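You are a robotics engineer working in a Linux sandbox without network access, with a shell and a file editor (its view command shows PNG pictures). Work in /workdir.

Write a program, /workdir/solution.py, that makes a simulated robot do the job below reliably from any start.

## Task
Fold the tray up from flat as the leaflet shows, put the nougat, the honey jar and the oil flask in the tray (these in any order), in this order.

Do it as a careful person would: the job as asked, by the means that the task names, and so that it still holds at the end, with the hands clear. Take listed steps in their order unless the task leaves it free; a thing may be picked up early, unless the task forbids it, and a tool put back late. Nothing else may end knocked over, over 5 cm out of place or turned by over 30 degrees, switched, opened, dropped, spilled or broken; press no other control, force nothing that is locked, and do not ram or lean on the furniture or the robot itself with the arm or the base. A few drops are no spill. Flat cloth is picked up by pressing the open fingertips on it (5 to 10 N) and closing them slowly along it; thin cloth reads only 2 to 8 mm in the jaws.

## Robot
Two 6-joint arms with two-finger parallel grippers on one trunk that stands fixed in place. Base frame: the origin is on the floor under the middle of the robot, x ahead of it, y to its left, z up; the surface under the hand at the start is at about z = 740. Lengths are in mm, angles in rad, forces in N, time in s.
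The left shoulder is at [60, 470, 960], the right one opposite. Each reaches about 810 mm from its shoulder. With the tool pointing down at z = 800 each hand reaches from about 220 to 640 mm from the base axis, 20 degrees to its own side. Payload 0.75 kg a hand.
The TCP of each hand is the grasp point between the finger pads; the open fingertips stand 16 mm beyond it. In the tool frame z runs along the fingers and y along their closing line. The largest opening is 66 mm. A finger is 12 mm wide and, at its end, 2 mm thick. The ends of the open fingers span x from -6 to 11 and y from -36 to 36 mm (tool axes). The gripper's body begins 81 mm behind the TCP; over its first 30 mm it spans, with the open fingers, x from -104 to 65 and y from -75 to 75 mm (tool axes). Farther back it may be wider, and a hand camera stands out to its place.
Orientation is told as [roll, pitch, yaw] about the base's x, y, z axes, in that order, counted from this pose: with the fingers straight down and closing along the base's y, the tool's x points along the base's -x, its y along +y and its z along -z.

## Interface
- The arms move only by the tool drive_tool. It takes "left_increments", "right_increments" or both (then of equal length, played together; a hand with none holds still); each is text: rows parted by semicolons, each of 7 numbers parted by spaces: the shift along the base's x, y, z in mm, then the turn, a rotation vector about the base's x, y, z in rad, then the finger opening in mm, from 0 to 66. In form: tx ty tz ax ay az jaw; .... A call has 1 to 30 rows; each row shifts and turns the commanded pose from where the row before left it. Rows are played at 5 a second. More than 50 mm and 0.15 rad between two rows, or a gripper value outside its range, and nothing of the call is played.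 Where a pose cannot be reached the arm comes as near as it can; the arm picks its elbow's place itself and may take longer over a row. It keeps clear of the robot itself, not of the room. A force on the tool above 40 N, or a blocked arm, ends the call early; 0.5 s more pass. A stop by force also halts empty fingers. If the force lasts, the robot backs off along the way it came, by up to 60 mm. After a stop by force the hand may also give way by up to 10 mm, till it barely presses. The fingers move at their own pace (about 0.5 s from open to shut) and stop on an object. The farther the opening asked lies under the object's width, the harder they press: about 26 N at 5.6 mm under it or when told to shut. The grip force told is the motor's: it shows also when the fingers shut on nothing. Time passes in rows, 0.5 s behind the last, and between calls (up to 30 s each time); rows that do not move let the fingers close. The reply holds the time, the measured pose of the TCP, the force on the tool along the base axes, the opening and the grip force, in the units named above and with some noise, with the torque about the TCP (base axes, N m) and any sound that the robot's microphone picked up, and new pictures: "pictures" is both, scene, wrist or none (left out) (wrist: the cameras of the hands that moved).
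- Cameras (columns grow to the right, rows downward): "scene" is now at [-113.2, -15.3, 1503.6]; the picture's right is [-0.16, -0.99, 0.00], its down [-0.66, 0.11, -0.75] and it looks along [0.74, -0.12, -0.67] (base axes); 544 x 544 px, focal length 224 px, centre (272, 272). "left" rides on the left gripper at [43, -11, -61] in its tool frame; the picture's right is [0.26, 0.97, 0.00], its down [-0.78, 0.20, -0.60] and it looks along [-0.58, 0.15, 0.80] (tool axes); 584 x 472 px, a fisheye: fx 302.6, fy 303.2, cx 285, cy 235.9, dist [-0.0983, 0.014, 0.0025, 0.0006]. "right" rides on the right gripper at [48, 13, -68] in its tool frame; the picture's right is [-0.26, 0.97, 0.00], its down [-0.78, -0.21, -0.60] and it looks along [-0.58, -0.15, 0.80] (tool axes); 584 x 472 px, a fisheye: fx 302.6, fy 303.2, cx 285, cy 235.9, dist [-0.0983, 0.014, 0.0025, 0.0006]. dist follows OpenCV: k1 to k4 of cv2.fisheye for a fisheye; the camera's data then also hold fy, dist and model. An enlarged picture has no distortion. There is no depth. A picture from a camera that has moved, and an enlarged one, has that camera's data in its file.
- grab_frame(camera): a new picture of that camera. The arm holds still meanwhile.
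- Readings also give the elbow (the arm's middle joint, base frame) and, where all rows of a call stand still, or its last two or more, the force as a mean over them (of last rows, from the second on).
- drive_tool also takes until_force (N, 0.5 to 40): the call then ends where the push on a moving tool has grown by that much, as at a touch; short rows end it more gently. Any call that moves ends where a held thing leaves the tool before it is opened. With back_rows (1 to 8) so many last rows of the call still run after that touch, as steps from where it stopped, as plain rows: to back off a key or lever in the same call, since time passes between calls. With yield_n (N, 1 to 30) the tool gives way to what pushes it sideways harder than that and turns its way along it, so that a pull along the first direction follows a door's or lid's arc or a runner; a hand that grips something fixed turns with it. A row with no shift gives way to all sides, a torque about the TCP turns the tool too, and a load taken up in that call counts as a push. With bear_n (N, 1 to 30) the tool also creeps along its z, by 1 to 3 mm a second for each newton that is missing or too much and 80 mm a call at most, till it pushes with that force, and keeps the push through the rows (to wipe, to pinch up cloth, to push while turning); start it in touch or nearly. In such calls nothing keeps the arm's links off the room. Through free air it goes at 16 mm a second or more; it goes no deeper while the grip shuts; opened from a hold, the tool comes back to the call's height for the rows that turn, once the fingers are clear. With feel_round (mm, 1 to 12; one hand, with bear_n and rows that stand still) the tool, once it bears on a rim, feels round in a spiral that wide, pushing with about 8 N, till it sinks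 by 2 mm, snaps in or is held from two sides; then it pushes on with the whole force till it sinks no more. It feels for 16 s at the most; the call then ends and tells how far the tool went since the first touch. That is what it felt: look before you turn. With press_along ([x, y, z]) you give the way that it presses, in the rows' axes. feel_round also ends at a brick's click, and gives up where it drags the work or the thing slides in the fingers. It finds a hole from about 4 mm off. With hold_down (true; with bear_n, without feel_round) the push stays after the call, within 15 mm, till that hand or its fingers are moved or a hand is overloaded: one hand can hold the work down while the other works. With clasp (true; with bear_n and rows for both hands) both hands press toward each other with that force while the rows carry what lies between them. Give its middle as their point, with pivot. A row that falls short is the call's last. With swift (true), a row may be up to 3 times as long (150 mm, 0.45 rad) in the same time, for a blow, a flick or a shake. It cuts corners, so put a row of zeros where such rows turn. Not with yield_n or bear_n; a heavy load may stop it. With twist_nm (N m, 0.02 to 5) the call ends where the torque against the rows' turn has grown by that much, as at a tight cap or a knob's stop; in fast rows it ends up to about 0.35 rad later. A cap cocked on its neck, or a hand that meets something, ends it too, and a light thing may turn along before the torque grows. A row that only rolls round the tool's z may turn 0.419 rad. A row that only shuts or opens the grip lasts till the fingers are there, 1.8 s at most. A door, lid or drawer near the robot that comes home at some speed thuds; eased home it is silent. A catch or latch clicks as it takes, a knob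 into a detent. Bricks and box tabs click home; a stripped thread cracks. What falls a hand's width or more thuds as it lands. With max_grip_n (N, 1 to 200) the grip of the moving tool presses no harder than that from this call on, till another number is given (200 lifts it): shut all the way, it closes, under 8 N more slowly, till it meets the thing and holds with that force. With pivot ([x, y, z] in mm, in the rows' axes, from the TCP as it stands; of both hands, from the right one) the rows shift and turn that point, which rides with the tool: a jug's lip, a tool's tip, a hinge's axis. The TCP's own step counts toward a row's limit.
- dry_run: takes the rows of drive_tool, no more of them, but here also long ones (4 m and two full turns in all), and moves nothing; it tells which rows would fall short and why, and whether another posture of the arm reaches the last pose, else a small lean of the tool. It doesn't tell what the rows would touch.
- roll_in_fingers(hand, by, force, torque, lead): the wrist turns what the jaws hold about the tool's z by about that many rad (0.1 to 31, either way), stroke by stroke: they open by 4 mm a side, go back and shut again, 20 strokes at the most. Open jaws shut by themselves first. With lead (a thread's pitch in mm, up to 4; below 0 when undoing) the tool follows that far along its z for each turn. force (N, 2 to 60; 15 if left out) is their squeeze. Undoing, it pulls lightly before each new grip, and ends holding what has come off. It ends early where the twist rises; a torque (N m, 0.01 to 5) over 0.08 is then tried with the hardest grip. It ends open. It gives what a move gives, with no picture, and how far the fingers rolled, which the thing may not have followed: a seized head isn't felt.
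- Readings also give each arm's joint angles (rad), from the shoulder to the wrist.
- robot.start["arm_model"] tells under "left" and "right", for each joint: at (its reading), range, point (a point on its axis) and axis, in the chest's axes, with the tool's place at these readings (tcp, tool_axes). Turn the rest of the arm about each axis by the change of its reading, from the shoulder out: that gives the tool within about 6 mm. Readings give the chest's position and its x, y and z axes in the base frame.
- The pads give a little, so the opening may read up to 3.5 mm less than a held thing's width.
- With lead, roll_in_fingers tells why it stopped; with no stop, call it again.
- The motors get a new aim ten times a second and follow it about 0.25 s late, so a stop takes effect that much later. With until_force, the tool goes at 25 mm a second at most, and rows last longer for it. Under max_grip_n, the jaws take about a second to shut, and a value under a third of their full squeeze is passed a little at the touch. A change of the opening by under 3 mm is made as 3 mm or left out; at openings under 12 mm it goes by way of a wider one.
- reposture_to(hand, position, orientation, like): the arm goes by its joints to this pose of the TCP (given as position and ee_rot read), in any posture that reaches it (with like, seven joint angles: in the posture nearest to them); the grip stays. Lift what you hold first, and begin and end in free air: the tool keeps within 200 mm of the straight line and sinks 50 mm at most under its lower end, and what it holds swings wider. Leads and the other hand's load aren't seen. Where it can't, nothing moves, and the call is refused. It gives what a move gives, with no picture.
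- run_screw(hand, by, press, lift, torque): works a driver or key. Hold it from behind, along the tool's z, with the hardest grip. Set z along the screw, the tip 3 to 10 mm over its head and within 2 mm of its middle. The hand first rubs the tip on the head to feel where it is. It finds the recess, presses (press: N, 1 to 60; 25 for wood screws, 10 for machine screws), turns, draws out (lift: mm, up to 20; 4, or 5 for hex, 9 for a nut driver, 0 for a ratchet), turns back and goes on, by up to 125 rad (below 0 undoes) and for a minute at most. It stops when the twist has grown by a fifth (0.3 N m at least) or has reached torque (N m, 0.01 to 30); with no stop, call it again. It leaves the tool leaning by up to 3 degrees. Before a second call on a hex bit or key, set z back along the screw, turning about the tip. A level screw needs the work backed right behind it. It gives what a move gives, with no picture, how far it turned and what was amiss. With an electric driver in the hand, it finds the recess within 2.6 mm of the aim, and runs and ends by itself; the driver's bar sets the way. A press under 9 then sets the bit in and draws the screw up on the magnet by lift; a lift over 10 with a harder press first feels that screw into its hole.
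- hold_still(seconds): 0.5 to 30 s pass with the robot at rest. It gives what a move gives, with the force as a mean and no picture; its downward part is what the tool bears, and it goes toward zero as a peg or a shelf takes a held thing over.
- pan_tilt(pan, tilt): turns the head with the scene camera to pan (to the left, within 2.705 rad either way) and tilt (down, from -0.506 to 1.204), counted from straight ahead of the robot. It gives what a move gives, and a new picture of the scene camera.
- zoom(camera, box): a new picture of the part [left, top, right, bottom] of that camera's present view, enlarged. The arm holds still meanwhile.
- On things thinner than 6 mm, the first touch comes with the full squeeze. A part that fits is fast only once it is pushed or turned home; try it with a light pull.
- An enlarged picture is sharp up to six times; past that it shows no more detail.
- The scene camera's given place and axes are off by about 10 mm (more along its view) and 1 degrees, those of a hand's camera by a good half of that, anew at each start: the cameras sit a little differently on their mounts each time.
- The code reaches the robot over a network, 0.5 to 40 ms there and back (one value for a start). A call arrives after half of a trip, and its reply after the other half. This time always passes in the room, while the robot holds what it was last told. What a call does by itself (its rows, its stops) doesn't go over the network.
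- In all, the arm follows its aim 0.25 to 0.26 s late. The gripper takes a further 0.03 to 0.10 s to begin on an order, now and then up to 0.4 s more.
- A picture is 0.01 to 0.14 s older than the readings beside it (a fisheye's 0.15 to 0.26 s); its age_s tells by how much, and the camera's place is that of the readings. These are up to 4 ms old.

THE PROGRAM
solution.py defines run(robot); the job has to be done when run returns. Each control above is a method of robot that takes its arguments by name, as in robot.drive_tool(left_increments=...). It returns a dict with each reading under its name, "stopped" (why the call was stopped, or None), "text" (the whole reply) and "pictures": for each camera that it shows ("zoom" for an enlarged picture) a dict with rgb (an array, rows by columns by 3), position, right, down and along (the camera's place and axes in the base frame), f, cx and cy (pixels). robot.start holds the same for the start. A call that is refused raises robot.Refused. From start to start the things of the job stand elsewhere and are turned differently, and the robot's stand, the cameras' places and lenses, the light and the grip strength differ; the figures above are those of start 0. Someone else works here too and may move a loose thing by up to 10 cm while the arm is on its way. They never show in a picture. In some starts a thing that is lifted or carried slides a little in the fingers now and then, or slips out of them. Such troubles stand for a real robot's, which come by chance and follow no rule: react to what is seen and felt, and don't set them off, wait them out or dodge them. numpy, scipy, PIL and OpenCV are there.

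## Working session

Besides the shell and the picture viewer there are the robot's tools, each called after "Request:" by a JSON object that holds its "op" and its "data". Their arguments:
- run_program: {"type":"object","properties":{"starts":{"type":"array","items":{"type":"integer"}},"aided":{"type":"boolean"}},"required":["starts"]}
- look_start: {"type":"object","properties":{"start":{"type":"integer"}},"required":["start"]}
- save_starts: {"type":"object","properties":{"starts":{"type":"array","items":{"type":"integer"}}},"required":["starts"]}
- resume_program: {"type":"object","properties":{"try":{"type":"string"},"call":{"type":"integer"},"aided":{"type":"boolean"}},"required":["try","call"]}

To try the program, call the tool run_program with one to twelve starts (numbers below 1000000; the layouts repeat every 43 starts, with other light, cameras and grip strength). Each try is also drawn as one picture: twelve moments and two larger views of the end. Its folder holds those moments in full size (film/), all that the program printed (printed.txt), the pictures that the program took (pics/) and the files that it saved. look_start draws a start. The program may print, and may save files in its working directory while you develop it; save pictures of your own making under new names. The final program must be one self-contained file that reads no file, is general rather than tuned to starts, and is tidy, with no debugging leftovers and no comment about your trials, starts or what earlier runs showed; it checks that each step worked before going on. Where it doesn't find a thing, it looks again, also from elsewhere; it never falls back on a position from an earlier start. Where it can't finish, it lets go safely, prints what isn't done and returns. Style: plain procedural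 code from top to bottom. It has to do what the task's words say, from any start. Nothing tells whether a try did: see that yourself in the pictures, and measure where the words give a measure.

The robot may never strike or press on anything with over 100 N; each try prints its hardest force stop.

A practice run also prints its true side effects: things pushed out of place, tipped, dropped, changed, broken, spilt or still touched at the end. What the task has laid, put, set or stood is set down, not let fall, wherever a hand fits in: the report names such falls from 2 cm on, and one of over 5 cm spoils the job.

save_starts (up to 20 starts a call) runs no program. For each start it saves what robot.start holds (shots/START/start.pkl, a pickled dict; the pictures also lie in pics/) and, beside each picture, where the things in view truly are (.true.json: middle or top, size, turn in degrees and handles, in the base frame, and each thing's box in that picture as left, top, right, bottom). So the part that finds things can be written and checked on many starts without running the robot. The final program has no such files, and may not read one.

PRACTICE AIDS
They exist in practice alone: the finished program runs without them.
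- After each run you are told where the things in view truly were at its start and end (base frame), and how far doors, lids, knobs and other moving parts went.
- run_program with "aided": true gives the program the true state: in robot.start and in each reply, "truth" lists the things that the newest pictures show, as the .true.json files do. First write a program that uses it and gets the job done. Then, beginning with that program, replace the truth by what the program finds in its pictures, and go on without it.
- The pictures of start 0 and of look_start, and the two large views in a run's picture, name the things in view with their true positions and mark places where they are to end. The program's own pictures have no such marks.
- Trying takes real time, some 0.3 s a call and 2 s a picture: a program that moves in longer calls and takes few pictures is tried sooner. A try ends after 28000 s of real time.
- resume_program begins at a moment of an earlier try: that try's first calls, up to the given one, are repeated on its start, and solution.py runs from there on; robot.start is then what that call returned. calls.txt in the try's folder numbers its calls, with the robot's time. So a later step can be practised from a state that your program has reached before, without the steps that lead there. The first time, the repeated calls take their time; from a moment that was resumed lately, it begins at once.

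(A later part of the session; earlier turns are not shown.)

```bash
cd /workdir && cat src/a_geometry.py src/b_estimate.py
```

```text
"""Fold a roll-end card tray from its flat blank and stand the nougat, the honey jar and the oil flask in it.

Lengths are in mm. The tray's frame has u along its length (to the robot's left), v across it (toward the robot)
and z up from the table. One running estimate holds the arms' joint offsets, the cameras' mounts, the tray's place
and the angles of its twelve creases; every look at the tray's outline refines it.
"""
import re
from types import SimpleNamespace

import cv2
import numpy as np
from scipy.spatial.transform import Rotation

LEFT, RIGHT = "left", "right"
HANDS = (LEFT, RIGHT)
SIDE = {LEFT: 1, RIGHT: -1}
OTHER = {LEFT: RIGHT, RIGHT: LEFT}
TABLE_Z = 740.0
TABLE = (np.array([0, 0, TABLE_Z]), np.eye(3))
DOWN = np.diag([-1.0, 1.0, -1.0])
OPEN = 66.0
TIP = np.array([2.5, 0.0, 16.0])
CORNER = np.array([7.65, 0.0, 16.0])

S = SimpleNamespace()


class Trouble(Exception):
    """A step did not work and could not be put right."""


# ---------------------------------------------------------------- geometry

def spin(vector):
    angle = np.linalg.norm(vector)
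    x, y, z = np.asarray(vector, float) / (angle + 1e-12)
    k = np.array([[0, -z, y], [z, 0, -x], [-y, x, 0]])
    return np.eye(3) + np.sin(angle) * k + (1 - np.cos(angle)) * k @ k


def spin_of(matrix):
    return Rotation.from_matrix(matrix).as_rotvec()


def about(axis, degrees):
    return spin(np.eye(3)[axis] * np.radians(degrees))


def orthonormal(matrix):
    u, _, v = np.linalg.svd(matrix)
    return u @ v


def unit(vector):
    vector = np.asarray(vector, float)
    return vector / (np.linalg.norm(vector, axis=-1, keepdims=True) + 1e-9)


def project(picture, points, place, axes):
    q = (np.asarray(points, float) - place) @ axes
    if picture.get("model") == "fisheye":
        r = np.hypot(q[..., 0], q[..., 1]) + 1e-9
        angle = np.minimum(np.arctan2(r, q[..., 2]), 2.0)
        scale = angle * np.polyval([*picture["dist"][::-1], 1], angle ** 2) / r
    else:
        scale = 1 / np.maximum(q[..., 2], 1e-3)
    return np.stack([picture["cx"] + picture["f"] * scale * q[..., 0],
                     picture["cy"] + picture.get("fy", picture["f"]) * scale * q[..., 1]], -1)


def sample(image, pixels):
    pixels = np.asarray(pixels, np.float32)
    return cv2.remap(image, pixels[..., 0], pixels[..., 1], cv2.INTER_LINEAR, borderMode=cv2.BORDER_CONSTANT)


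def stated_camera(picture):
    axes = np.array([picture["right"], picture["down"], picture["along"]], float).T
    return np.array(picture["position"], float), orthonormal(axes)


# ---------------------------------------------------------------- the arms' kinematics

JOINTS = [0, 1, 3, 4, 5, 6]


def arm_model(hand):
    told, chest = S.reply["arm_model"][hand], np.array([0, 0, 960.0])
    return SimpleNamespace(at=np.array(told["at"])[JOINTS], points=np.array(told["point"])[JOINTS] + chest,
                           axes=unit(np.array(told["axis"])[JOINTS]), limits=np.array(told["range"])[JOINTS],
                           tcp=np.array(told["tcp"]) + chest, tool=orthonormal(np.array(told["tool_axes"]).T))


def forward(hand, q):
    """The tool's place, its axes and its Jacobian at the joint angles q."""
    arm = S.arm[hand]
    turn, shift, points, axes = np.eye(3), np.zeros(3), [], []
    for point, axis, angle in zip(arm.points, arm.axes, q - arm.at):
        points.append(turn @ point + shift)
        axes.append(turn @ axis)
        step = spin(axis * angle)
        shift, turn = shift + turn @ (point - step @ point), turn @ step
    place = turn @ arm.tcp + shift
    return place, turn @ arm.tool, np.vstack([np.cross(axes, place - np.array(points)).T, np.transpose(axes)])


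def inverse(hand, place, axes, q):
    weight = np.array([1, 1, 1, 200, 200, 200.0])
    for _ in range(30):
        p, r, jacobian = forward(hand, q)
        error = np.r_[place - p, spin_of(axes @ r.T)] * weight
        if np.linalg.norm(error) < 0.01:
            break
        jacobian = jacobian * weight[:, None]
        step = np.linalg.solve(jacobian.T @ jacobian + np.eye(6), jacobian.T @ error)
        q = q + step * min(1, 0.4 / (abs(step).max() + 1e-12))
    return q


def read_pose(hand):
    turn = Rotation.from_euler("xyz", S.reply[hand + "_ee_rot"]).as_matrix()
    return np.array(S.reply[hand + "_position"], float), turn @ DOWN


def read_joints(hand):
    return inverse(hand, *read_pose(hand), np.array(S.reply[hand + "_joint angles"])[JOINTS])


# ---------------------------------------------------------------- the card

CARD = 3.0
HALF_LENGTH, HALF_WIDTH, WALL_HEIGHT, EAR_ROOT = 118.2, 66.5, 53.2, 114.9
WALL = {1: 0, -1: 1}
EAR = {(1, 1): 2, (1, -1): 3, (-1, 1): 4, (-1, -1): 5}
END = {1: 6, -1: 9}
BASE = 12


def blank_panels():
    """For each panel its outline in the flat, its parent, a point on its crease and the crease's axis."""
    panels = []
    for side in WALL:
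        outline = [(-EAR_ROOT, 66.5), (EAR_ROOT, 66.5), (EAR_ROOT, 119.7), (-EAR_ROOT, 119.7)]
        panels.append((np.array(outline) * [1, side], BASE, (0, HALF_WIDTH * side, 1.5), (side, 0, 0)))
    for end, side in EAR:
        outline = [(EAR_ROOT, 69.3), (173, 69.3), (176.5, 73), (176.5, 101), (152, 114.5), (EAR_ROOT, 117.5)]
        panels.append((np.array(outline) * [end, side], WALL[side], (EAR_ROOT * end, 0, 1.5), (0, -end, 0)))
    for end, first in END.items():
        strips = ((HALF_LENGTH, 171.4, 68, 68), (171.4, 178.1, 64, 64), (178.1, 229, 63.8, 61))
        for (near, far, a, b), parent in zip(strips, (BASE, first, first + 1)):
            outline = [(near, -a), (far, -b), (far, b), (near, a)]
            panels.append((np.array(outline) * [end, 1], parent, (near * end, 0, 1.5), (0, -end, 0)))
    corners = np.array([(-1, -1), (1, -1), (1, 1), (-1, 1)]) * [HALF_LENGTH, HALF_WIDTH]
    return panels + [(corners, BASE, (0, 0, 0), (0, 0, 0))]


def rim_points(panels):
    """Points along all panels' edges: their panel, their place in the flat and their outward normal."""
    owners, points, normals = [], [], []
    for index, (outline, *_) in enumerate(panels):
        for a, b in zip(outline, np.roll(outline, -1, 0)):
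            normal = unit([a[1] - b[1], b[0] - a[0], 0])
            normal *= np.sign(normal[:2] @ (a - outline.mean(0)))
            count = max(1, int(np.linalg.norm(b - a) / 5))
            for p in a + np.outer(np.arange(count) + 0.5, b - a) / count:
                if not (abs(p[0]) > 228.9 and 20 < abs(p[1]) < 50):
                    owners.append(index)
                    points.append([*p, 0])
                    normals.append(normal)
    return np.array(owners), np.array(points), np.array(normals)


PANELS = blank_panels()
RIM = rim_points(PANELS)


def panel_frames(angles):
    turns, shifts = np.tile(np.eye(3), (13, 1, 1)), np.zeros((13, 3))
    for index, (_, parent, crease, axis) in enumerate(PANELS[:BASE]):
        fold = spin(np.radians(angles[index]) * np.array(axis))
        turns[index] = turns[parent] @ fold
        shifts[index] = shifts[parent] + turns[parent] @ (crease - fold @ crease)
    return turns, shifts


def folded(frames, owners, points):
    return np.einsum("nij,nj->ni", frames[0][owners], points) + frames[1][owners]


def card_mask(picture, place, axes, angles, scale=2):
    """Where a camera at this pose in the tray's frame would see the card's faces."""
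    mask = np.zeros(np.array(picture["rgb"].shape[:2]) * scale, np.uint8)
    share = np.linspace(0, 1, 10, endpoint=False)[None, :, None]
    for (outline, *_), turn, shift in zip(PANELS, *panel_frames(angles)):
        flat = (outline[:, None] * (1 - share) + np.roll(outline, -1, 0)[:, None] * share).reshape(-1, 2)
        face = CARD * ((place - shift) @ turn[:, 2] > CARD / 2)
        pixels = project(picture, np.c_[flat, np.full(len(flat), face)] @ turn.T + shift, place, axes)
        cv2.fillPoly(mask, [np.round(((np.clip(pixels, -3000, 3000) + 0.5) * scale - 0.5) * 8).astype(np.int32)],
                     1, shift=3)
    return mask


def silhouette(picture, place, axes, angles):
    """The rim points that should show against the table: panel, place in the flat, pixel, outward normal."""
    frames = panel_frames(angles)
    owners, points, normals = RIM
    faces = ((place - frames[1]) * frames[0][:, :, 2]).sum(1) > CARD / 2
    points = points + np.outer(faces[owners], [0, 0, CARD])
    pixels, along, beyond = (project(picture, folded(frames, owners, points + step), place, axes)
                             for step in (0, np.cross(normals, [0, 0, 1.0]), normals))
    outward = unit((along - pixels)[:, ::-1] * [-1, 1])
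    outward *= np.sign(((beyond - pixels) * outward).sum(1))[:, None]
    probes = pixels[:, None] + outward[:, None] * np.array([-4, -2, 2, 5, 9])[:, None]
    covered = sample(card_mask(picture, place, axes, angles), probes * 2 + 0.5)
    keep = (covered == [1, 1, 0, 0, 0]).all(1) & (pixels > 4).all(1)
    keep &= (pixels < np.array(picture["rgb"].shape[1::-1]) - 4).all(1)
    return owners[keep], points[keep], pixels[keep], outward[keep]


def card_edges(image, pixels, outward, reach):
    """How far along each normal pale card gives way to brown wood, and whether it does."""
    steps = np.arange(-reach - 4, reach + 4.1, 0.5)
    colours = sample(image, pixels[:, None] + outward[:, None] * steps[:, None])
    inside, outside = colours[:, :-16], colours[:, 16:]
    fall = colours[:, 6:-10, 2] - colours[:, 10:-6, 2]
    fits = (outside[..., 0] > 1.45 * outside[..., 2]) & (outside[..., 0] > 25)
    fits &= (inside[..., 2] > 0.6 * inside[..., 0]) & (inside[..., 2] > 1.6 * outside[..., 2])
    rows, best = np.arange(len(pixels)), (fall * fits).argmax(1)
    found = ((fall * fits)[rows, best] > 12) & (best > 0) & (best < fall.shape[1] - 1)
    before, peak, after = (fall[rows, np.clip(best + k, 0, fall.shape[1] - 1)] for k in (-1, 0, 1))
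    fine = np.clip((before - after) / np.minimum(before - 2 * peak + after, -1e-3) / 2, -1, 1)
    return steps[8:-8][best] + fine / 2, found


def fit_card(picture, place, axes, angles, spread, change, widest):
    """Refine 18 corrections to the camera's pose in the tray's frame and to the creases' angles on the card's outline.

    Gives the corrections, their covariance and the panels of the edge points that agree.
    """
    image = cv2.GaussianBlur(picture["rgb"].astype(np.float32), (0, 0), 0.8)
    nudges = np.diag([0.1] * 3 + [1e-3] * 3 + [0.1] * 12)
    prior, reach = np.linalg.inv(spread), None

    def across(c):
        seen = project(picture, folded(panel_frames(angles + c[6:]), owners, points),
                       place + c[:3], spin(c[3:6]) @ axes)
        return ((seen - pixels) * outward).sum(1)

    for _ in range(12):
        owners, points, pixels, outward = silhouette(picture, place + change[:3], spin(change[3:6]) @ axes,
                                                     angles + change[6:])
        if len(owners) < 10:
            break
        slopes = np.stack([across(change + nudge) / nudge.sum() for nudge in nudges], 1)
        doubt = 3 * np.sqrt(((slopes @ spread) * slopes).sum(1)) + 3
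        last = reach == 3
        reach = max(3, int(min(doubt.max(), widest) if reach is None else reach * 0.65))
        offsets, found = card_edges(image, pixels, outward, reach)
        found &= abs(offsets) < doubt + 3
        width, start = max(0.7, reach / 4), change
        for _ in range(4):
            misses = slopes @ (change - start) - offsets
            weights = found / (1 + (misses / width) ** 2) / (2 * width) ** 2
            posterior = np.linalg.inv(prior + slopes.T @ (slopes * weights[:, None]))
            change = change - posterior @ (slopes.T @ (weights * misses) + prior @ change)
        if last:
            return change, posterior, owners[found & (abs(misses) < 1.5)]
    return np.zeros(18), spread, np.zeros(0, int)


# ---------------------------------------------------------------- the running estimate

OFFSETS = {LEFT: slice(0, 6), RIGHT: slice(12, 18)}
MOUNT = {LEFT: slice(6, 12), RIGHT: slice(18, 24), "scene": slice(24, 30)}
TRAY, ANGLES = slice(30, 33), slice(33, 45)


def start_estimate():
    arm = [0.02, 0.015, 0.015, 0.05, 0.04, 0.05] + [8.0] * 3 + [0.01] * 3
    S.x = np.zeros(45)
    S.cov = np.diag(np.square(arm + arm + [10.0] * 3 + [0.02] * 3 + [20, 20, 0.1] + [0.1] * 12))
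    S.mount = {}
    for hand in HANDS:
        (place, axes), (tcp, tool) = stated_camera(S.reply["pictures"][hand]), read_pose(hand)
        S.mount[hand] = (tool.T @ (place - tcp), tool.T @ axes)


def assume(indices, values, doubt):
    """Forget what is known of these entries of the estimate and take these values for them."""
    indices = np.arange(len(S.x))[indices]
    S.x[indices] = values
    S.cov[indices], S.cov[:, indices] = 0, 0
    S.cov[indices, indices] = np.square(doubt)


def crease(index):
    return ANGLES.start + index


def tray_may_have_moved(shift=3.0, turn=0.02):
    S.cov[TRAY, TRAY] += np.diag([shift, shift, turn]) ** 2


def tray_frame(tray=None):
    along, left, yaw = S.x[TRAY] if tray is None else tray
    return np.array([along, left, TABLE_Z]), spin([0, 0, yaw])


def in_tray(places, tray=None):
    """Places on the table as u and v."""
    origin, turn = tray_frame(tray)
    return (np.asarray(places)[..., :2] - origin[:2]) @ turn[:2, :2]


def camera_pose(picture, x=None):
    x = S.x if x is None else x
    name = picture["camera"]
    mount = x[MOUNT[name]]
    if name == "scene":
        place, axes = stated_camera(picture)
        return place + mount[:3], spin(mount[3:]) @ axes
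    tcp, tool, _ = forward(name, picture["joints"] + x[OFFSETS[name]])
    lens = TIP + spin(mount[3:]) @ (S.mount[name][0] + mount[:3] - TIP)
    return tcp + tool @ lens, tool @ spin(mount[3:]) @ S.mount[name][1]


def camera_over_tray(picture, x=None, tray=None):
    (place, axes), (origin, turn) = camera_pose(picture, x), tray_frame(tray)
    return turn.T @ (place - origin), turn.T @ axes


def learn_from(picture, seen_at=None):
    """Update the estimate from the card's outline, perhaps found elsewhere; gives the panels of the edge points that agree."""
    place, axes = camera_over_tray(picture)

    def moved(x, tray):
        p, a = camera_over_tray(picture, x, tray)
        return np.r_[p - place, spin_of(a @ axes.T), x[ANGLES] - S.x[ANGLES]]

    slopes = np.stack([moved(x, x[TRAY]) for x in S.x + np.eye(len(S.x)) * 1e-4], 1) / 1e-4
    spread = slopes @ S.cov @ slopes.T + np.diag(np.square([0.5] * 3 + [0.003] * 3 + [0.1] * 12))
    change, posterior, agreeing = fit_card(picture, place, axes, S.x[ANGLES], spread, moved(S.x, seen_at),
                                           48 if seen_at is None else 16)
    DEBUG('learn', picture['camera'], len(agreeing), change.round(1)[:3], np.degrees(change[3:6]).round(1), change[6:].round(0))
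    if len(agreeing) >= 20:
        gain = S.cov @ slopes.T @ np.linalg.inv(spread)
        S.x, S.cov = S.x + gain @ change, S.cov - gain @ (spread - posterior) @ gain.T
    return agreeing


def card_or_wood(rgb):
    """For each pixel 1 where it shows pale card, -1 where it shows wood, and 0 elsewhere."""
    red, _, blue = cv2.GaussianBlur(rgb.astype(np.float32), (0, 0), 1).transpose(2, 0, 1)
    pale = blue > 0.62 * red
    pale &= red > 0.42 * np.percentile(red, 98)
    return pale * 1.0 - ((red > 1.7 * blue) & (red > 25))


def recognise(picture, first, shapes, doubt):
    """Take that one of several shapes of the creases from the first on which covers card best and leaves wood bare."""
    signs, (place, axes), angles, scores = card_or_wood(picture["rgb"]), camera_over_tray(picture), S.x[ANGLES].copy(), []
    shapes = np.array(shapes, float).reshape(len(shapes), -1)
    indices = first + np.arange(shapes.shape[1])
    for shape in shapes:
        angles[indices] = shape
        scores.append((signs * card_mask(picture, place, axes, angles, 1)).sum())
    scores[0] += 250
    DEBUG('recognise', first, np.round(np.array(scores) - scores[0]))
    assume(crease(indices), shapes[np.argmax(scores)], doubt)
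    learn_from(picture)
    return S.x[crease(indices)]


def fingertip_outline():
    """Points on the open fingertips' outline in the tool's frame, their tangents and a point inside each finger."""
    rows = []
    for side in (1, -1):
        inner = np.array([-2.65, side * 33.5, 16])
        for start, tangent, lengths in ((inner, [-0.31, side * 0.08, -1], np.arange(2, 26, 2.0)),
                                        (inner, [1.0, 0, 0], np.arange(1.5, 9, 0.8)),
                                        (inner + [10.3, side * 1.8, 0], [0.2, side * 0.46, -1], np.arange(2, 26, 2.0))):
            rows += [(start + length * np.array(tangent), tangent, [2.5, side * 36, 4]) for length in lengths]
    return np.array(rows).transpose(1, 0, 2)


def learn_mount(picture):
    """Find a hand camera's place on its gripper from the dark open fingertips against the card."""
    hand = picture["camera"]
    place, axes = S.mount[hand]
    points, tangents, inside = fingertip_outline()
    image = cv2.GaussianBlur(np.log(picture["rgb"][..., 0].astype(np.float32) + 10), (0, 0), 0.7)
    pixels = project(picture, points, place, axes)
    outward = unit((project(picture, points + tangents / 2, place, axes) - pixels)[:, ::-1] * [-1, 1])
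    outward *= np.sign(((pixels - project(picture, inside, place, axes)) * outward).sum(1))[:, None]
    grid = np.stack(np.meshgrid(*[np.arange(-21, 21.1, 1.4)] * 3), -1).reshape(-1, 3)
    tried = project(picture, points[None, ::2] - grid[:, None], place, axes)
    contrast = sample(image, tried + 2.5 * outward[::2]) - sample(image, tried - 2.5 * outward[::2])
    shift = grid[np.clip(contrast, -0.3, 0.5).sum(1).argmax()]
    for reach in (5, 3, 2):
        pixels, steps = project(picture, points, place + shift, axes), np.arange(-reach - 1, reach + 1.1, 0.25)
        light = np.exp(sample(image, pixels[:, None] + outward[:, None] * steps[:, None]))
        rise = light[:, 8:] - light[:, :-8]
        offsets = steps[4:-4][rise.argmax(1)]
        found = (rise.max(1) > 10) & (abs(offsets) < reach)
        slopes = np.stack([((project(picture, points, place + shift + nudge, axes) - pixels) * outward).sum(1) / 0.1
                           for nudge in np.eye(3) * 0.1], 1)
        change = np.zeros(3)
        for _ in range(4):
            weights = found / (1 + (slopes @ change - offsets) ** 2)
            change = np.linalg.solve(slopes.T @ (slopes * weights[:, None]) + np.eye(3), slopes.T @ (weights * offsets))
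        shift = shift + change
    if (found & (abs(slopes @ change - offsets) < 1)).sum() < 30:
        return False
    assume(np.arange(3) + MOUNT[hand].start, shift + MOUNT_BIAS, 0.6)
    return True


MOUNT_BIAS = np.array([-0.3, 0.0, 0.6])
```

```bash
cd /workdir && cat src/c_arms.py src/d_survey.py src/e_items.py
```

```text
# ---------------------------------------------------------------- moving the arms

DEADBAND = np.array([2.2, 11.0, 6.8, 2.7, 3.2, 2.5]) / 1000
STIFFNESS = np.array([78, 275, 255, 65, 160, 40.0]) * 1000
NO_FORCE = np.zeros(3)
TIPS = {LEFT: TIP, RIGHT: TIP}


def start_arms():
    """An arm's order is the joint angles it is to reach, plus what it takes to beat friction and to press."""
    S.carrying, S.clicks = False, 0
    S.arm = {hand: arm_model(hand) for hand in HANDS}
    S.order = {hand: SimpleNamespace(q=read_joints(hand), slack=np.zeros(6), load=np.zeros(6), extra=np.zeros(6),
                                     force=NO_FORCE, trim=NO_FORCE, jaw=OPEN) for hand in HANDS}


def settle(hand, free=False):
    """Take the place where the arm has come to rest for its aim."""
    order, q = S.order[hand], read_joints(hand)
    beyond = order.q + order.slack + order.load + order.extra - q
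    order.q, order.slack, order.extra = q, np.clip(beyond, -DEADBAND, DEADBAND), np.zeros(6)
    order.load, order.force = (np.zeros(6), NO_FORCE) if free else (beyond - order.slack, order.force)


def insist(hand):
    """Keep up the push with which the arm has come to rest, so that its next move makes good what it fell short."""
    order, q = S.order[hand], read_joints(hand)
    order.q, order.extra = q, order.extra + order.q - q


def pose_at(hand, q, point=TIP, frame=None):
    origin, turn = frame or tray_frame()
    place, axes, _ = forward(hand, q + S.x[OFFSETS[hand]])
    return turn.T @ (place + axes @ point - origin), turn.T @ axes


def where(hand, point=TIP, frame=None):
    return pose_at(hand, read_joints(hand), point, frame)


def aimed(hand, point=TIP, frame=None):
    return pose_at(hand, S.order[hand].q, point, frame)


def reaches(hand, at, axes, point=TIP, frame=None):
    """Whether the arm takes this pose with room to spare in all its joints."""
    (origin, turn), arm = frame or tray_frame(), S.arm[hand]
    place = origin + turn @ (at - axes @ point)
    q = inverse(hand, place, turn @ axes, arm.at)
    margins = np.minimum(q - arm.limits[:, 0], arm.limits[:, 1] - q) - [0.3, 0.1, 0.1, 0.5, 0.2, 0.3]
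    return np.linalg.norm(forward(hand, q)[0] - place) < 1 and margins.min() > 0 and q[2] > 0.6


def within_reach(hand, at, axes):
    """A goal in the air over the tray, drawn toward the hand's shoulder as far as need be."""
    (origin, turn), at = tray_frame(), np.array(at, float)
    shoulder = turn.T @ (S.arm[hand].points[1] - origin)
    for _ in range(20):
        if reaches(hand, at, axes) and (origin + turn @ at)[0] < 520:
            break
        at += 15 * unit((shoulder - at) * [1, 1, 0])
    return goal(at, axes, OPEN)


def goal(at=None, axes=None, jaw=None, force=None, rows=1):
    return SimpleNamespace(at=at, axes=axes, jaw=jaw, force=force, rows=rows)


def joint_path(hand, goals, point, step, frame):
    """For each row on the way through these goals: the joint angles, the opening and the force to press with."""
    origin, turn = frame or tray_frame()
    order, offsets, path = S.order[hand], S.x[OFFSETS[hand]], []
    (at, axes), jaw, force, q = aimed(hand, point, frame), order.jaw, turn.T @ order.force, order.q
    for target in goals:
        shift = np.zeros(3) if target.at is None else target.at - at
        twist = np.zeros(3) if target.axes is None else spin_of(target.axes @ axes.T)
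        gain = np.zeros(3) if target.force is None else target.force - force
        jaw = jaw if target.jaw is None else float(np.clip(target.jaw, 0, OPEN))
        count = int(max(target.rows, np.ceil(np.linalg.norm(shift) / step), np.ceil(np.linalg.norm(twist) / 0.09)))
        for _ in range(count):
            at, axes, force = at + shift / count, spin(twist / count) @ axes, force + gain / count
            q = inverse(hand, origin + turn @ (at - axes @ point), turn @ axes, q + offsets) - offsets
            path.append((q, jaw, turn @ force))
    return path


def increments(hand, path, point):
    order, rows = S.order[hand], []
    place, axes, _ = forward(hand, order.q + order.slack + order.load + order.extra)
    for q, jaw, force in path:
        _, tool, jacobian = forward(hand, q)
        order.slack = np.clip(order.slack + 12 * (q - order.q), -DEADBAND, DEADBAND)
        order.trim = order.trim * min(1, np.linalg.norm(force) / (np.linalg.norm(order.force) + 1e-6))
        push = force + order.trim
        order.load = jacobian.T @ np.r_[push, np.cross(tool @ point, push)] / STIFFNESS
        order.q, order.jaw, order.force = q, jaw, force
        order.extra = order.extra * (1 if np.linalg.norm(force) > 0.01 else 0.5)
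        p, r, _ = forward(hand, q + order.slack + order.load + order.extra)
        rows.append(np.r_[p - place, spin_of(r @ axes.T), jaw])
        place, axes = p, r
    return np.array(rows)


def play(paths, points, options):
    """Send the hands along their paths; tells how many steps were played before a stop, which slackens both hands."""
    rows = {hand: increments(hand, path, points[hand]) for hand, path in paths.items()}
    parts = np.max([np.linalg.norm(r[:, :6].reshape(-1, 2, 3), axis=2) / [45, 0.14] for r in rows.values()], (0, 2))
    parts = parts.astype(int) + 1
    rows = {hand: np.repeat(np.c_[r[:, :6] / parts[:, None], r[:, 6]], parts, 0) for hand, r in rows.items()}
    for first in range(0, parts.sum(), 30):
        texts = {hand + "_increments": "; ".join(" ".join("%.5f" % value for value in row) for row in r[first:first + 30])
                 for hand, r in rows.items()}
        listen(S.robot.drive_tool(**texts, **options))
        if S.reply["stopped"]:
            for hand, order in S.order.items():
                order.q, order.slack, order.load, order.extra = read_joints(hand), *np.zeros((3, 6))
                order.force = NO_FORCE if hand in paths else order.force
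            row = re.search(r"row (\d+)", S.reply["stopped"])
            return np.searchsorted(np.cumsum(parts), first + (int(row[1]) if row else 1))
    return len(parts)


def drive(ways, points, step, frame=None, **options):
    """Play the hands' goals together, past a stop for card that leaves the jaws; tells whether nothing else stopped them."""
    paths = {hand: joint_path(hand, goals, points[hand], step, frame) for hand, goals in ways.items()}
    count, done = max(len(path) for path in paths.values()), 0
    for _ in range(4):
        done += play({hand: (path + path[-1:] * count)[done:count] for hand, path in paths.items()}, points, options)
        S.stopped = S.reply["stopped"] or ""
        for hand in set(HANDS) - set(ways):
            if S.stopped and S.order[hand].force.any():
                play({hand: joint_path(hand, [goal(rows=2)], TIP, step, frame)}, TIPS, {})
        if S.carrying or "left the tool" not in S.stopped:
            break
    return not S.stopped


def listen(reply):
    S.reply = reply
    S.clicks += reply["text"].lower().count("click")


def wait(seconds=0.5):
    listen(S.robot.hold_still(seconds=seconds))


def work(hand, goals, point=TIP, step=6, frame=None, **options):
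    """Move one hand that may be touching something."""
    return drive({hand: goals}, {hand: point}, step, frame, **options)


def travel(hand, goals, point=TIP, step=25, frame=None, **options):
    """Move one hand that ends in free air."""
    done = work(hand, goals, point, step, frame, **options)
    settle(hand, free=True)
    return done


def travel_both(ways, points, step=25, frame=None):
    done = drive(ways, points, step, frame)
    for hand in ways:
        settle(hand, free=True)
    return done


def arrive(hand, at, axes, point=TIP, within=1.5, frame=None):
    """Bring a free hand to a pose in as many corrections as it takes."""
    for _ in range(4):
        travel(hand, [goal(at, axes)], point, 12, frame)
        if np.linalg.norm(where(hand, point, frame)[0] - at) < within or np.linalg.norm(felt(hand)) > 18:
            break


def feel(hand):
    """Trim the push of a hand that bears on the table by what it reads; tells whether it was about right."""
    order = S.order[hand]
    excess = felt(hand) + order.force
    sideways = excess[:2] * max(0, 1 - 6 / (np.linalg.norm(excess[:2]) + 1e-9))
    order.trim = np.clip(order.trim + np.clip(np.r_[0.5 * sideways, 0.8 * excess[2]], -7, 7), -25, 25)
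    return abs(excess[2]) < 2.5 and np.linalg.norm(sideways) < 4


def bear(points, floor=-20):
    for _ in range(5):
        if all([feel(hand) for hand in points]) or any(where(hand)[0][2] < floor for hand in points):
            break
        drive({hand: [goal()] for hand in points}, points, 4)


def press(points, newtons, height=CARD):
    """Set the fingertips, which hover just above the card, down on it and bear on it."""
    drive({hand: [goal(np.r_[aimed(hand, point)[0][:2], height - 1], rows=2), goal(force=[0, 0, -0.3 * newtons])]
           for hand, point in points.items()}, points, 4)
    for hand in points:
        settle(hand)
        S.order[hand].force, S.order[hand].trim = np.array([0, 0, -newtons]), np.array([0, 0, 0.7 * newtons])
    bear(points, height - 8 if height > CARD else -20)


def rise(hand, height, jaw=None, frame=None):
    settle(hand)
    at = aimed(hand, frame=frame)[0]
    travel(hand, [goal(force=NO_FORCE), goal(at + [0, 0, 6], rows=2),
                  goal(np.r_[at[:2], max(height, at[2] + 6)], jaw=jaw)], frame=frame)


def leaning(toward, degrees, yaw=0):
    """Tool axes in the tray's frame: closing along u, turned by yaw, its top leaning toward a direction."""
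    return spin(np.cross([0, 0, 1], unit([*toward, 0])) * np.radians(degrees)) @ about(2, yaw - 90) @ DOWN


def pointing(yaw, lean):
    """Tool axes over the table whose fingers close level and slant from straight down toward a heading."""
    return about(2, yaw) @ about(1, -lean) @ DOWN


def fingertip(axes, toward, gap=OPEN):
    """The low corner of that fingertip which lies farther along a direction."""
    return CORNER + [0, np.sign(axes[:, 1] @ toward) * (gap / 2 + 0.5), 0]


def felt(hand):
    return np.array(S.reply[hand + "_wrist_force"])


def width(hand):
    return S.reply[hand + "_width"]


def photograph(camera):
    wait()
    reply = S.robot.grab_frame(camera=camera)
    S.clicks += reply["text"].lower().count("click")
    picture = dict(reply["pictures"][camera], camera=camera)
    if camera in HANDS:
        picture["joints"] = read_joints(camera)
    return picture


def look(camera):
    return learn_from(photograph(camera))


# ---------------------------------------------------------------- surveying the table

CELL = 4.0
MAP_CORNER = np.array([100.0, -760.0])
MAP = np.dstack(np.mgrid[0:190, 0:381]) * CELL + MAP_CORNER
DECK_SHADOW = 245
BENCH = np.array([388.0, 0.0, np.pi / 2])
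HIGH_LOOKS = ((150, 40, 160, 20, 90), (200, 0, 170, 0, 45), (150, 0, 160, 25, 0))
LOW_LOOKS = ((220, -60, 120, 0, 90), (200, 0, 90, 30, 0), (110, 0, 100, 25, 0), (90, 60, 110, 22, 90),
             (90, -60, 110, 22, 90))


def map_of(picture, image, height=0, cells=MAP):
    """What a picture's image shows at a height over each cell of the table."""
    points = np.dstack([cells, np.full(cells.shape[:2], TABLE_Z + height)])
    return sample(np.asarray(image, np.float32), project(picture, points, *camera_pose(picture)))


def on_map(image, points):
    return sample(image, ((np.atleast_2d(points)[:, :2] - MAP_CORNER) / CELL)[None, :, ::-1])[0]


def stand_by(*hands):
    """Take these hands up, out of the head camera's view of the table."""
    travel_both({hand: [goal(np.r_[aimed(hand, frame=TABLE)[0][:2], max(200, aimed(hand, frame=TABLE)[0][2])]),
                        goal([330, 240 * SIDE[hand], 400], DOWN, OPEN)] for hand in hands}, TIPS, 35, TABLE)


def enlarged(xs, ys):
    """A head camera's picture of this part of the table."""
    corners = [(x, y, TABLE_Z + z) for x in xs for y in ys for z in (0, 130)]
    pixels = np.clip(project(S.head, corners, *stated_camera(S.head)), 0, S.head["rgb"].shape[1::-1])
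    reply = S.robot.zoom(camera="scene", box=[int(value) for value in (*pixels.min(0), *pixels.max(0))])
    return dict(reply["pictures"]["zoom"], camera="scene")


def tray_shadow(picture, place, shape):
    """The cells that the tray would hide from a camera, on a map of this shape with the tray's place in its middle."""
    (origin, turn), lens = tray_frame(place), camera_pose(picture)[0]
    mask = np.zeros(shape, np.uint8)
    for (outline, *_), fold, shift in zip(PANELS, *panel_frames(S.x[ANGLES])):
        rays = (np.c_[outline, np.full(len(outline), CARD)] @ fold.T + shift) @ turn.T + origin - lens
        cells = (lens + rays * (TABLE_Z - lens[2]) / rays[:, 2:] - origin)[:, :2] / CELL + np.array(shape) // 2
        cv2.fillPoly(mask, [np.round(cells[:, ::-1] * 8).astype(np.int32)], 1, shift=3)
    return mask


def search_tray(picture, near, reach, yaws):
    """Find the tray, in its present shape, as pale card with wood all round; tells how well it fits, from -1 to 1."""
    signs = map_of(picture, card_or_wood(picture["rgb"])) * (MAP[..., 0] > DECK_SHADOW)
    allowed, fits = np.linalg.norm(MAP - near, axis=2) < reach, []
    for yaw in yaws:
        inside = tray_shadow(picture, [*near, yaw], (141, 141))
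        ring = cv2.dilate(inside, np.ones((11, 11))) - inside
        kernel = (inside / inside.sum() - ring / ring.sum()) / 2
        score = np.where(allowed, cv2.filter2D(signs, -1, kernel, borderType=cv2.BORDER_CONSTANT), -1)
        fits.append((score.max(), *MAP.reshape(-1, 2)[score.argmax()], yaw))
    DEBUG('search', picture['camera'], np.round(max(fits), 2))
    return max(fits)[0], np.array(max(fits)[1:])


def find_blank():
    for xs, ys in (((200, 720), (-400, 400)), ((150, 800), (-700, 700))):
        picture = enlarged(xs, ys)
        fit, place = search_tray(picture, BENCH[:2], 350, np.radians(np.arange(0, 180, 3)))
        if fit > 0.35:
            assume(TRAY, place, [40, 40, 0.08])
            if len(learn_from(picture, place)) >= 20:
                return
        listen(S.robot.pan_tilt(pan=0, tilt=0.95))
        S.head = S.reply["pictures"]["scene"]
    raise Trouble("the flat tray is not to be seen")


def follow_tray():
    """See with the head camera whether the tray still lies where it was left."""
    x, y, yaw = S.x[TRAY]
    picture = enlarged((x - 150, x + 150), (y - 330, y + 330))
    fit, place = search_tray(picture, S.x[TRAY][:2], 130, yaw + np.radians(np.arange(-30, 31, 2)))
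    if fit > 0.35 and (abs(place - S.x[TRAY]) > [10, 10, 0.07]).any():
        assume(TRAY, place, [10, 10, 0.05])
        learn_from(picture, place)


def look_for_tray(picture):
    """Learn from a picture in which the tray may lie some way from where it is expected."""
    fit, place = search_tray(picture, S.x[TRAY][:2], 70, S.x[TRAY][2] + np.radians(np.arange(-10, 11, 2)))
    return learn_from(picture, place)


def learn_mounts():
    for hand, side in SIDE.items():
        for along in (120, 90, 60):
            travel(hand, [within_reach(hand, [along * side, 0, 160], leaning([side, 0], 15, -60 * side))])
            picture = photograph(hand)
            if learn_mount(picture):
                break
        else:
            raise Trouble("a hand camera does not show its fingertips against the card")
        look_for_tray(picture)
        stand_by(hand)


def calibrate(poses):
    """Look at the flat blank from several postures, which shows each arm's joint offsets."""
    for u, v, z, lean, yaw in poses:
        travel_both({hand: [within_reach(hand, [u * side, v, z], leaning([side, 0], lean, -yaw * side))]
                     for hand, side in SIDE.items()}, TIPS)
        for hand in HANDS:
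            look(hand)


# ---------------------------------------------------------------- finding the three things

# Each colour's ranges of log(green / red), log(blue / green) and log(red), all less those of the table's wood.
COLOURS = {"wood": ((-0.15, 0.14), (-0.25, 0.25), (-9, 9)), "light": ((0.1, 9), (-0.1, 9), (0.1, 9)),
           "dark": ((0.2, 9), (0.15, 9), (-9, -0.2)), "gold": ((0, 0.15), (-9, -0.27), (-9, 9)),
           "amber": ((-0.22, 0), (-9, -0.3), (-9, 9)), "green": ((0.16, 9), (-9, -0.05), (-9, 0.3)),
           "red": ((-9, -0.25), (0.1, 9), (-9, 9))}


def rounds(*rings):
    """Points on level circles, each given by its radius and height."""
    return np.array([about(2, turn) @ [radius, 0, z] for radius, z in rings for turn in range(0, 360, 15)])


def oblongs(*rings):
    """The corners of level rectangles, each given by its half length, half width and height."""
    return np.array([(a * x, b * y, z) for x, y, z in rings for a in (1, -1) for b in (1, -1)], float)


NOUGAT = SimpleNamespace(
    name="nougat", height=32, radius=34, width=46, hold=9, grip=4.5, margin=55, berth=195, side=1, slot=63,
    turns=range(0, 180, 4),
    parts=((("red",), [oblongs((10.5, 5.5, 31)) + [0, y, 0] for y in (16.5, -16.5)]),
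           (("light", "red"), [oblongs((25, 19, 0), (29, 18, 5), (24, 23, 5), (29, 18, 27), (24, 23, 27),
                                               (25, 19, 32))])))
JAR = SimpleNamespace(
    name="honey jar", height=65, radius=26, width=52, hold=30, grip=25, margin=80, berth=235, side=1, slot=-9, turns=[0],
    parts=((("gold",), [rounds((25, 65), (25, 56))]), (("gold", "amber"), [rounds((26, 2), (26, 50), (25, 65))])))
FLASK = SimpleNamespace(
    name="oil flask", height=127, radius=20, width=39, hold=58, grip=25, margin=115, berth=300, side=-1, slot=-72, turns=[0],
    parts=((("green",), [rounds((19.5, 2), (19.5, 78), (9, 104))]), (("dark",), [rounds((10, 112), (10, 127))])))
ITEMS = (NOUGAT, JAR, FLASK)


def shows(picture, *colours):
    """Where a picture shows one of these colours."""
    if "hues" not in picture:
        red, green, blue = np.log(cv2.GaussianBlur(picture["rgb"].astype(np.float32), (0, 0), 1) + 6).transpose(2, 0, 1)
        hues, wood = np.dstack([green - red, blue - green, red]), card_or_wood(picture["rgb"]) < 0
        picture["hues"] = hues - (np.median(hues[wood], 0) if wood.any() else 0)
    return np.any([cv2.inRange(picture["hues"], *zip(*COLOURS[colour])) for colour in colours], 0)


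def match(picture, item, near, cell):
    """The best fit of an item's coloured parts within 20 cells of a place: its score up to 1, its place and its turn."""
    lens, half, size = camera_pose(picture)[0] - [*near, TABLE_Z], int(90 / cell), 2 * int(90 / cell) + 1
    grid = near + cell * np.dstack(np.mgrid[-half - 20:half + 21, -half - 20:half + 21])
    scores = np.zeros((len(item.turns), 41, 41))
    for colours, hulls in item.parts:
        height = np.mean([hull[:, 2].mean() for hull in hulls])
        seen = map_of(picture, shows(picture, *colours), height, grid)
        for score, turn in zip(scores, item.turns):
            inside = np.zeros((size, size), np.float32)
            for hull in hulls:
                rays = hull @ about(2, turn).T - lens
                cells = (lens + rays * (height - lens[2]) / np.minimum(rays[:, 2:], -1))[:, 1::-1] / cell + half
                cv2.fillConvexPoly(inside, cv2.convexHull(np.round(cells * 8).astype(np.int32)), 1, shift=3)
            ring = cv2.dilate(inside, np.ones((2 * int(5 / cell) + 1,) * 2)) - inside
            score += cv2.matchTemplate(seen, inside / (inside.sum() + 1) - ring / (ring.sum() + 1), cv2.TM_CCORR)
    scores = cv2.GaussianBlur(scores.transpose(1, 2, 0).copy(), (0, 0), 1).reshape(41, 41, -1) / len(item.parts)
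    row, column, turn = np.unravel_index(scores.argmax(), scores.shape)
    return scores.max(), near + cell * (np.array([row, column]) - 20), item.turns[turn]


def spot(picture, item, allowed):
    """Look for an item over the allowed cells of the table; notes its place and tells whether it is there."""
    colours, hulls = item.parts[0]
    blobs = cv2.GaussianBlur(map_of(picture, shows(picture, *colours), hulls[0][:, 2].mean()), (0, 0), 4) * allowed
    fits = [(0, None, 0)]
    for _ in range(3):
        near = MAP.reshape(-1, 2)[blobs.argmax()]
        if blobs.max() > 0.03:
            fits.append(match(picture, item, near, 2))
        blobs[np.linalg.norm(MAP - near, axis=2) < 45] = 0
    score, at, turn = max(fits, key=lambda fit: fit[0])
    if score > 0.15 and picture["camera"] in HANDS:
        score, at, turn = match(picture, item, at, 1)
    DEBUG('spot', item.name, picture['camera'], round(score, 2), at, turn, [round(f[0], 2) for f in fits[1:]])
    if score > 0.22:
        item.at, item.turn = at, turn
    return score > 0.22


def map_room(pictures):
    """For each cell, how far it lies from the table's edges and from the large things that stand on it."""
    bare = np.any([map_of(picture, shows(picture, "wood")) > 0.5 for picture in pictures], 0)
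    u, v = np.abs(in_tray(MAP)).transpose(2, 0, 1)
    bare = (bare | (u < 245) & (v < 135) | (MAP[..., 0] < 330)).astype(np.uint8)
    bare = cv2.morphologyEx(cv2.medianBlur(bare, 5), cv2.MORPH_CLOSE, cv2.getStructuringElement(cv2.MORPH_ELLIPSE, (23, 23)))
    return CELL * (cv2.distanceTransform(bare, cv2.DIST_L2, 5) - cv2.distanceTransform(1 - bare, cv2.DIST_L2, 5))


def survey():
    """Find the three things with the head camera; for those it misses, look again from the hands."""
    stand_by(*HANDS)
    follow_tray()
    pictures = [enlarged((230, 760), ys) for ys in ((-60, 640), (-640, 60))]
    S.room = map_room(pictures)
    table = (abs(MAP[..., 0] - 490) < 300) & (abs(MAP[..., 1]) < 640) & (S.room > -40)
    missing = [item for item in ITEMS if not any(spot(picture, item, table) for picture in pictures[::item.side])]
    for x, y in ((380, 300), (380, 80), (500, 300), (330, 450)):
        for hand in HANDS:
            if missing:
                travel(hand, [goal([x, y * SIDE[hand], 230], pointing(-30 * SIDE[hand], 15))], frame=TABLE)
                picture = photograph(hand)
                missing = [item for item in missing if not spot(picture, item, table)]
                stand_by(hand)
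    if missing:
        raise Trouble("the %s is not to be seen" % missing[0].name)
```

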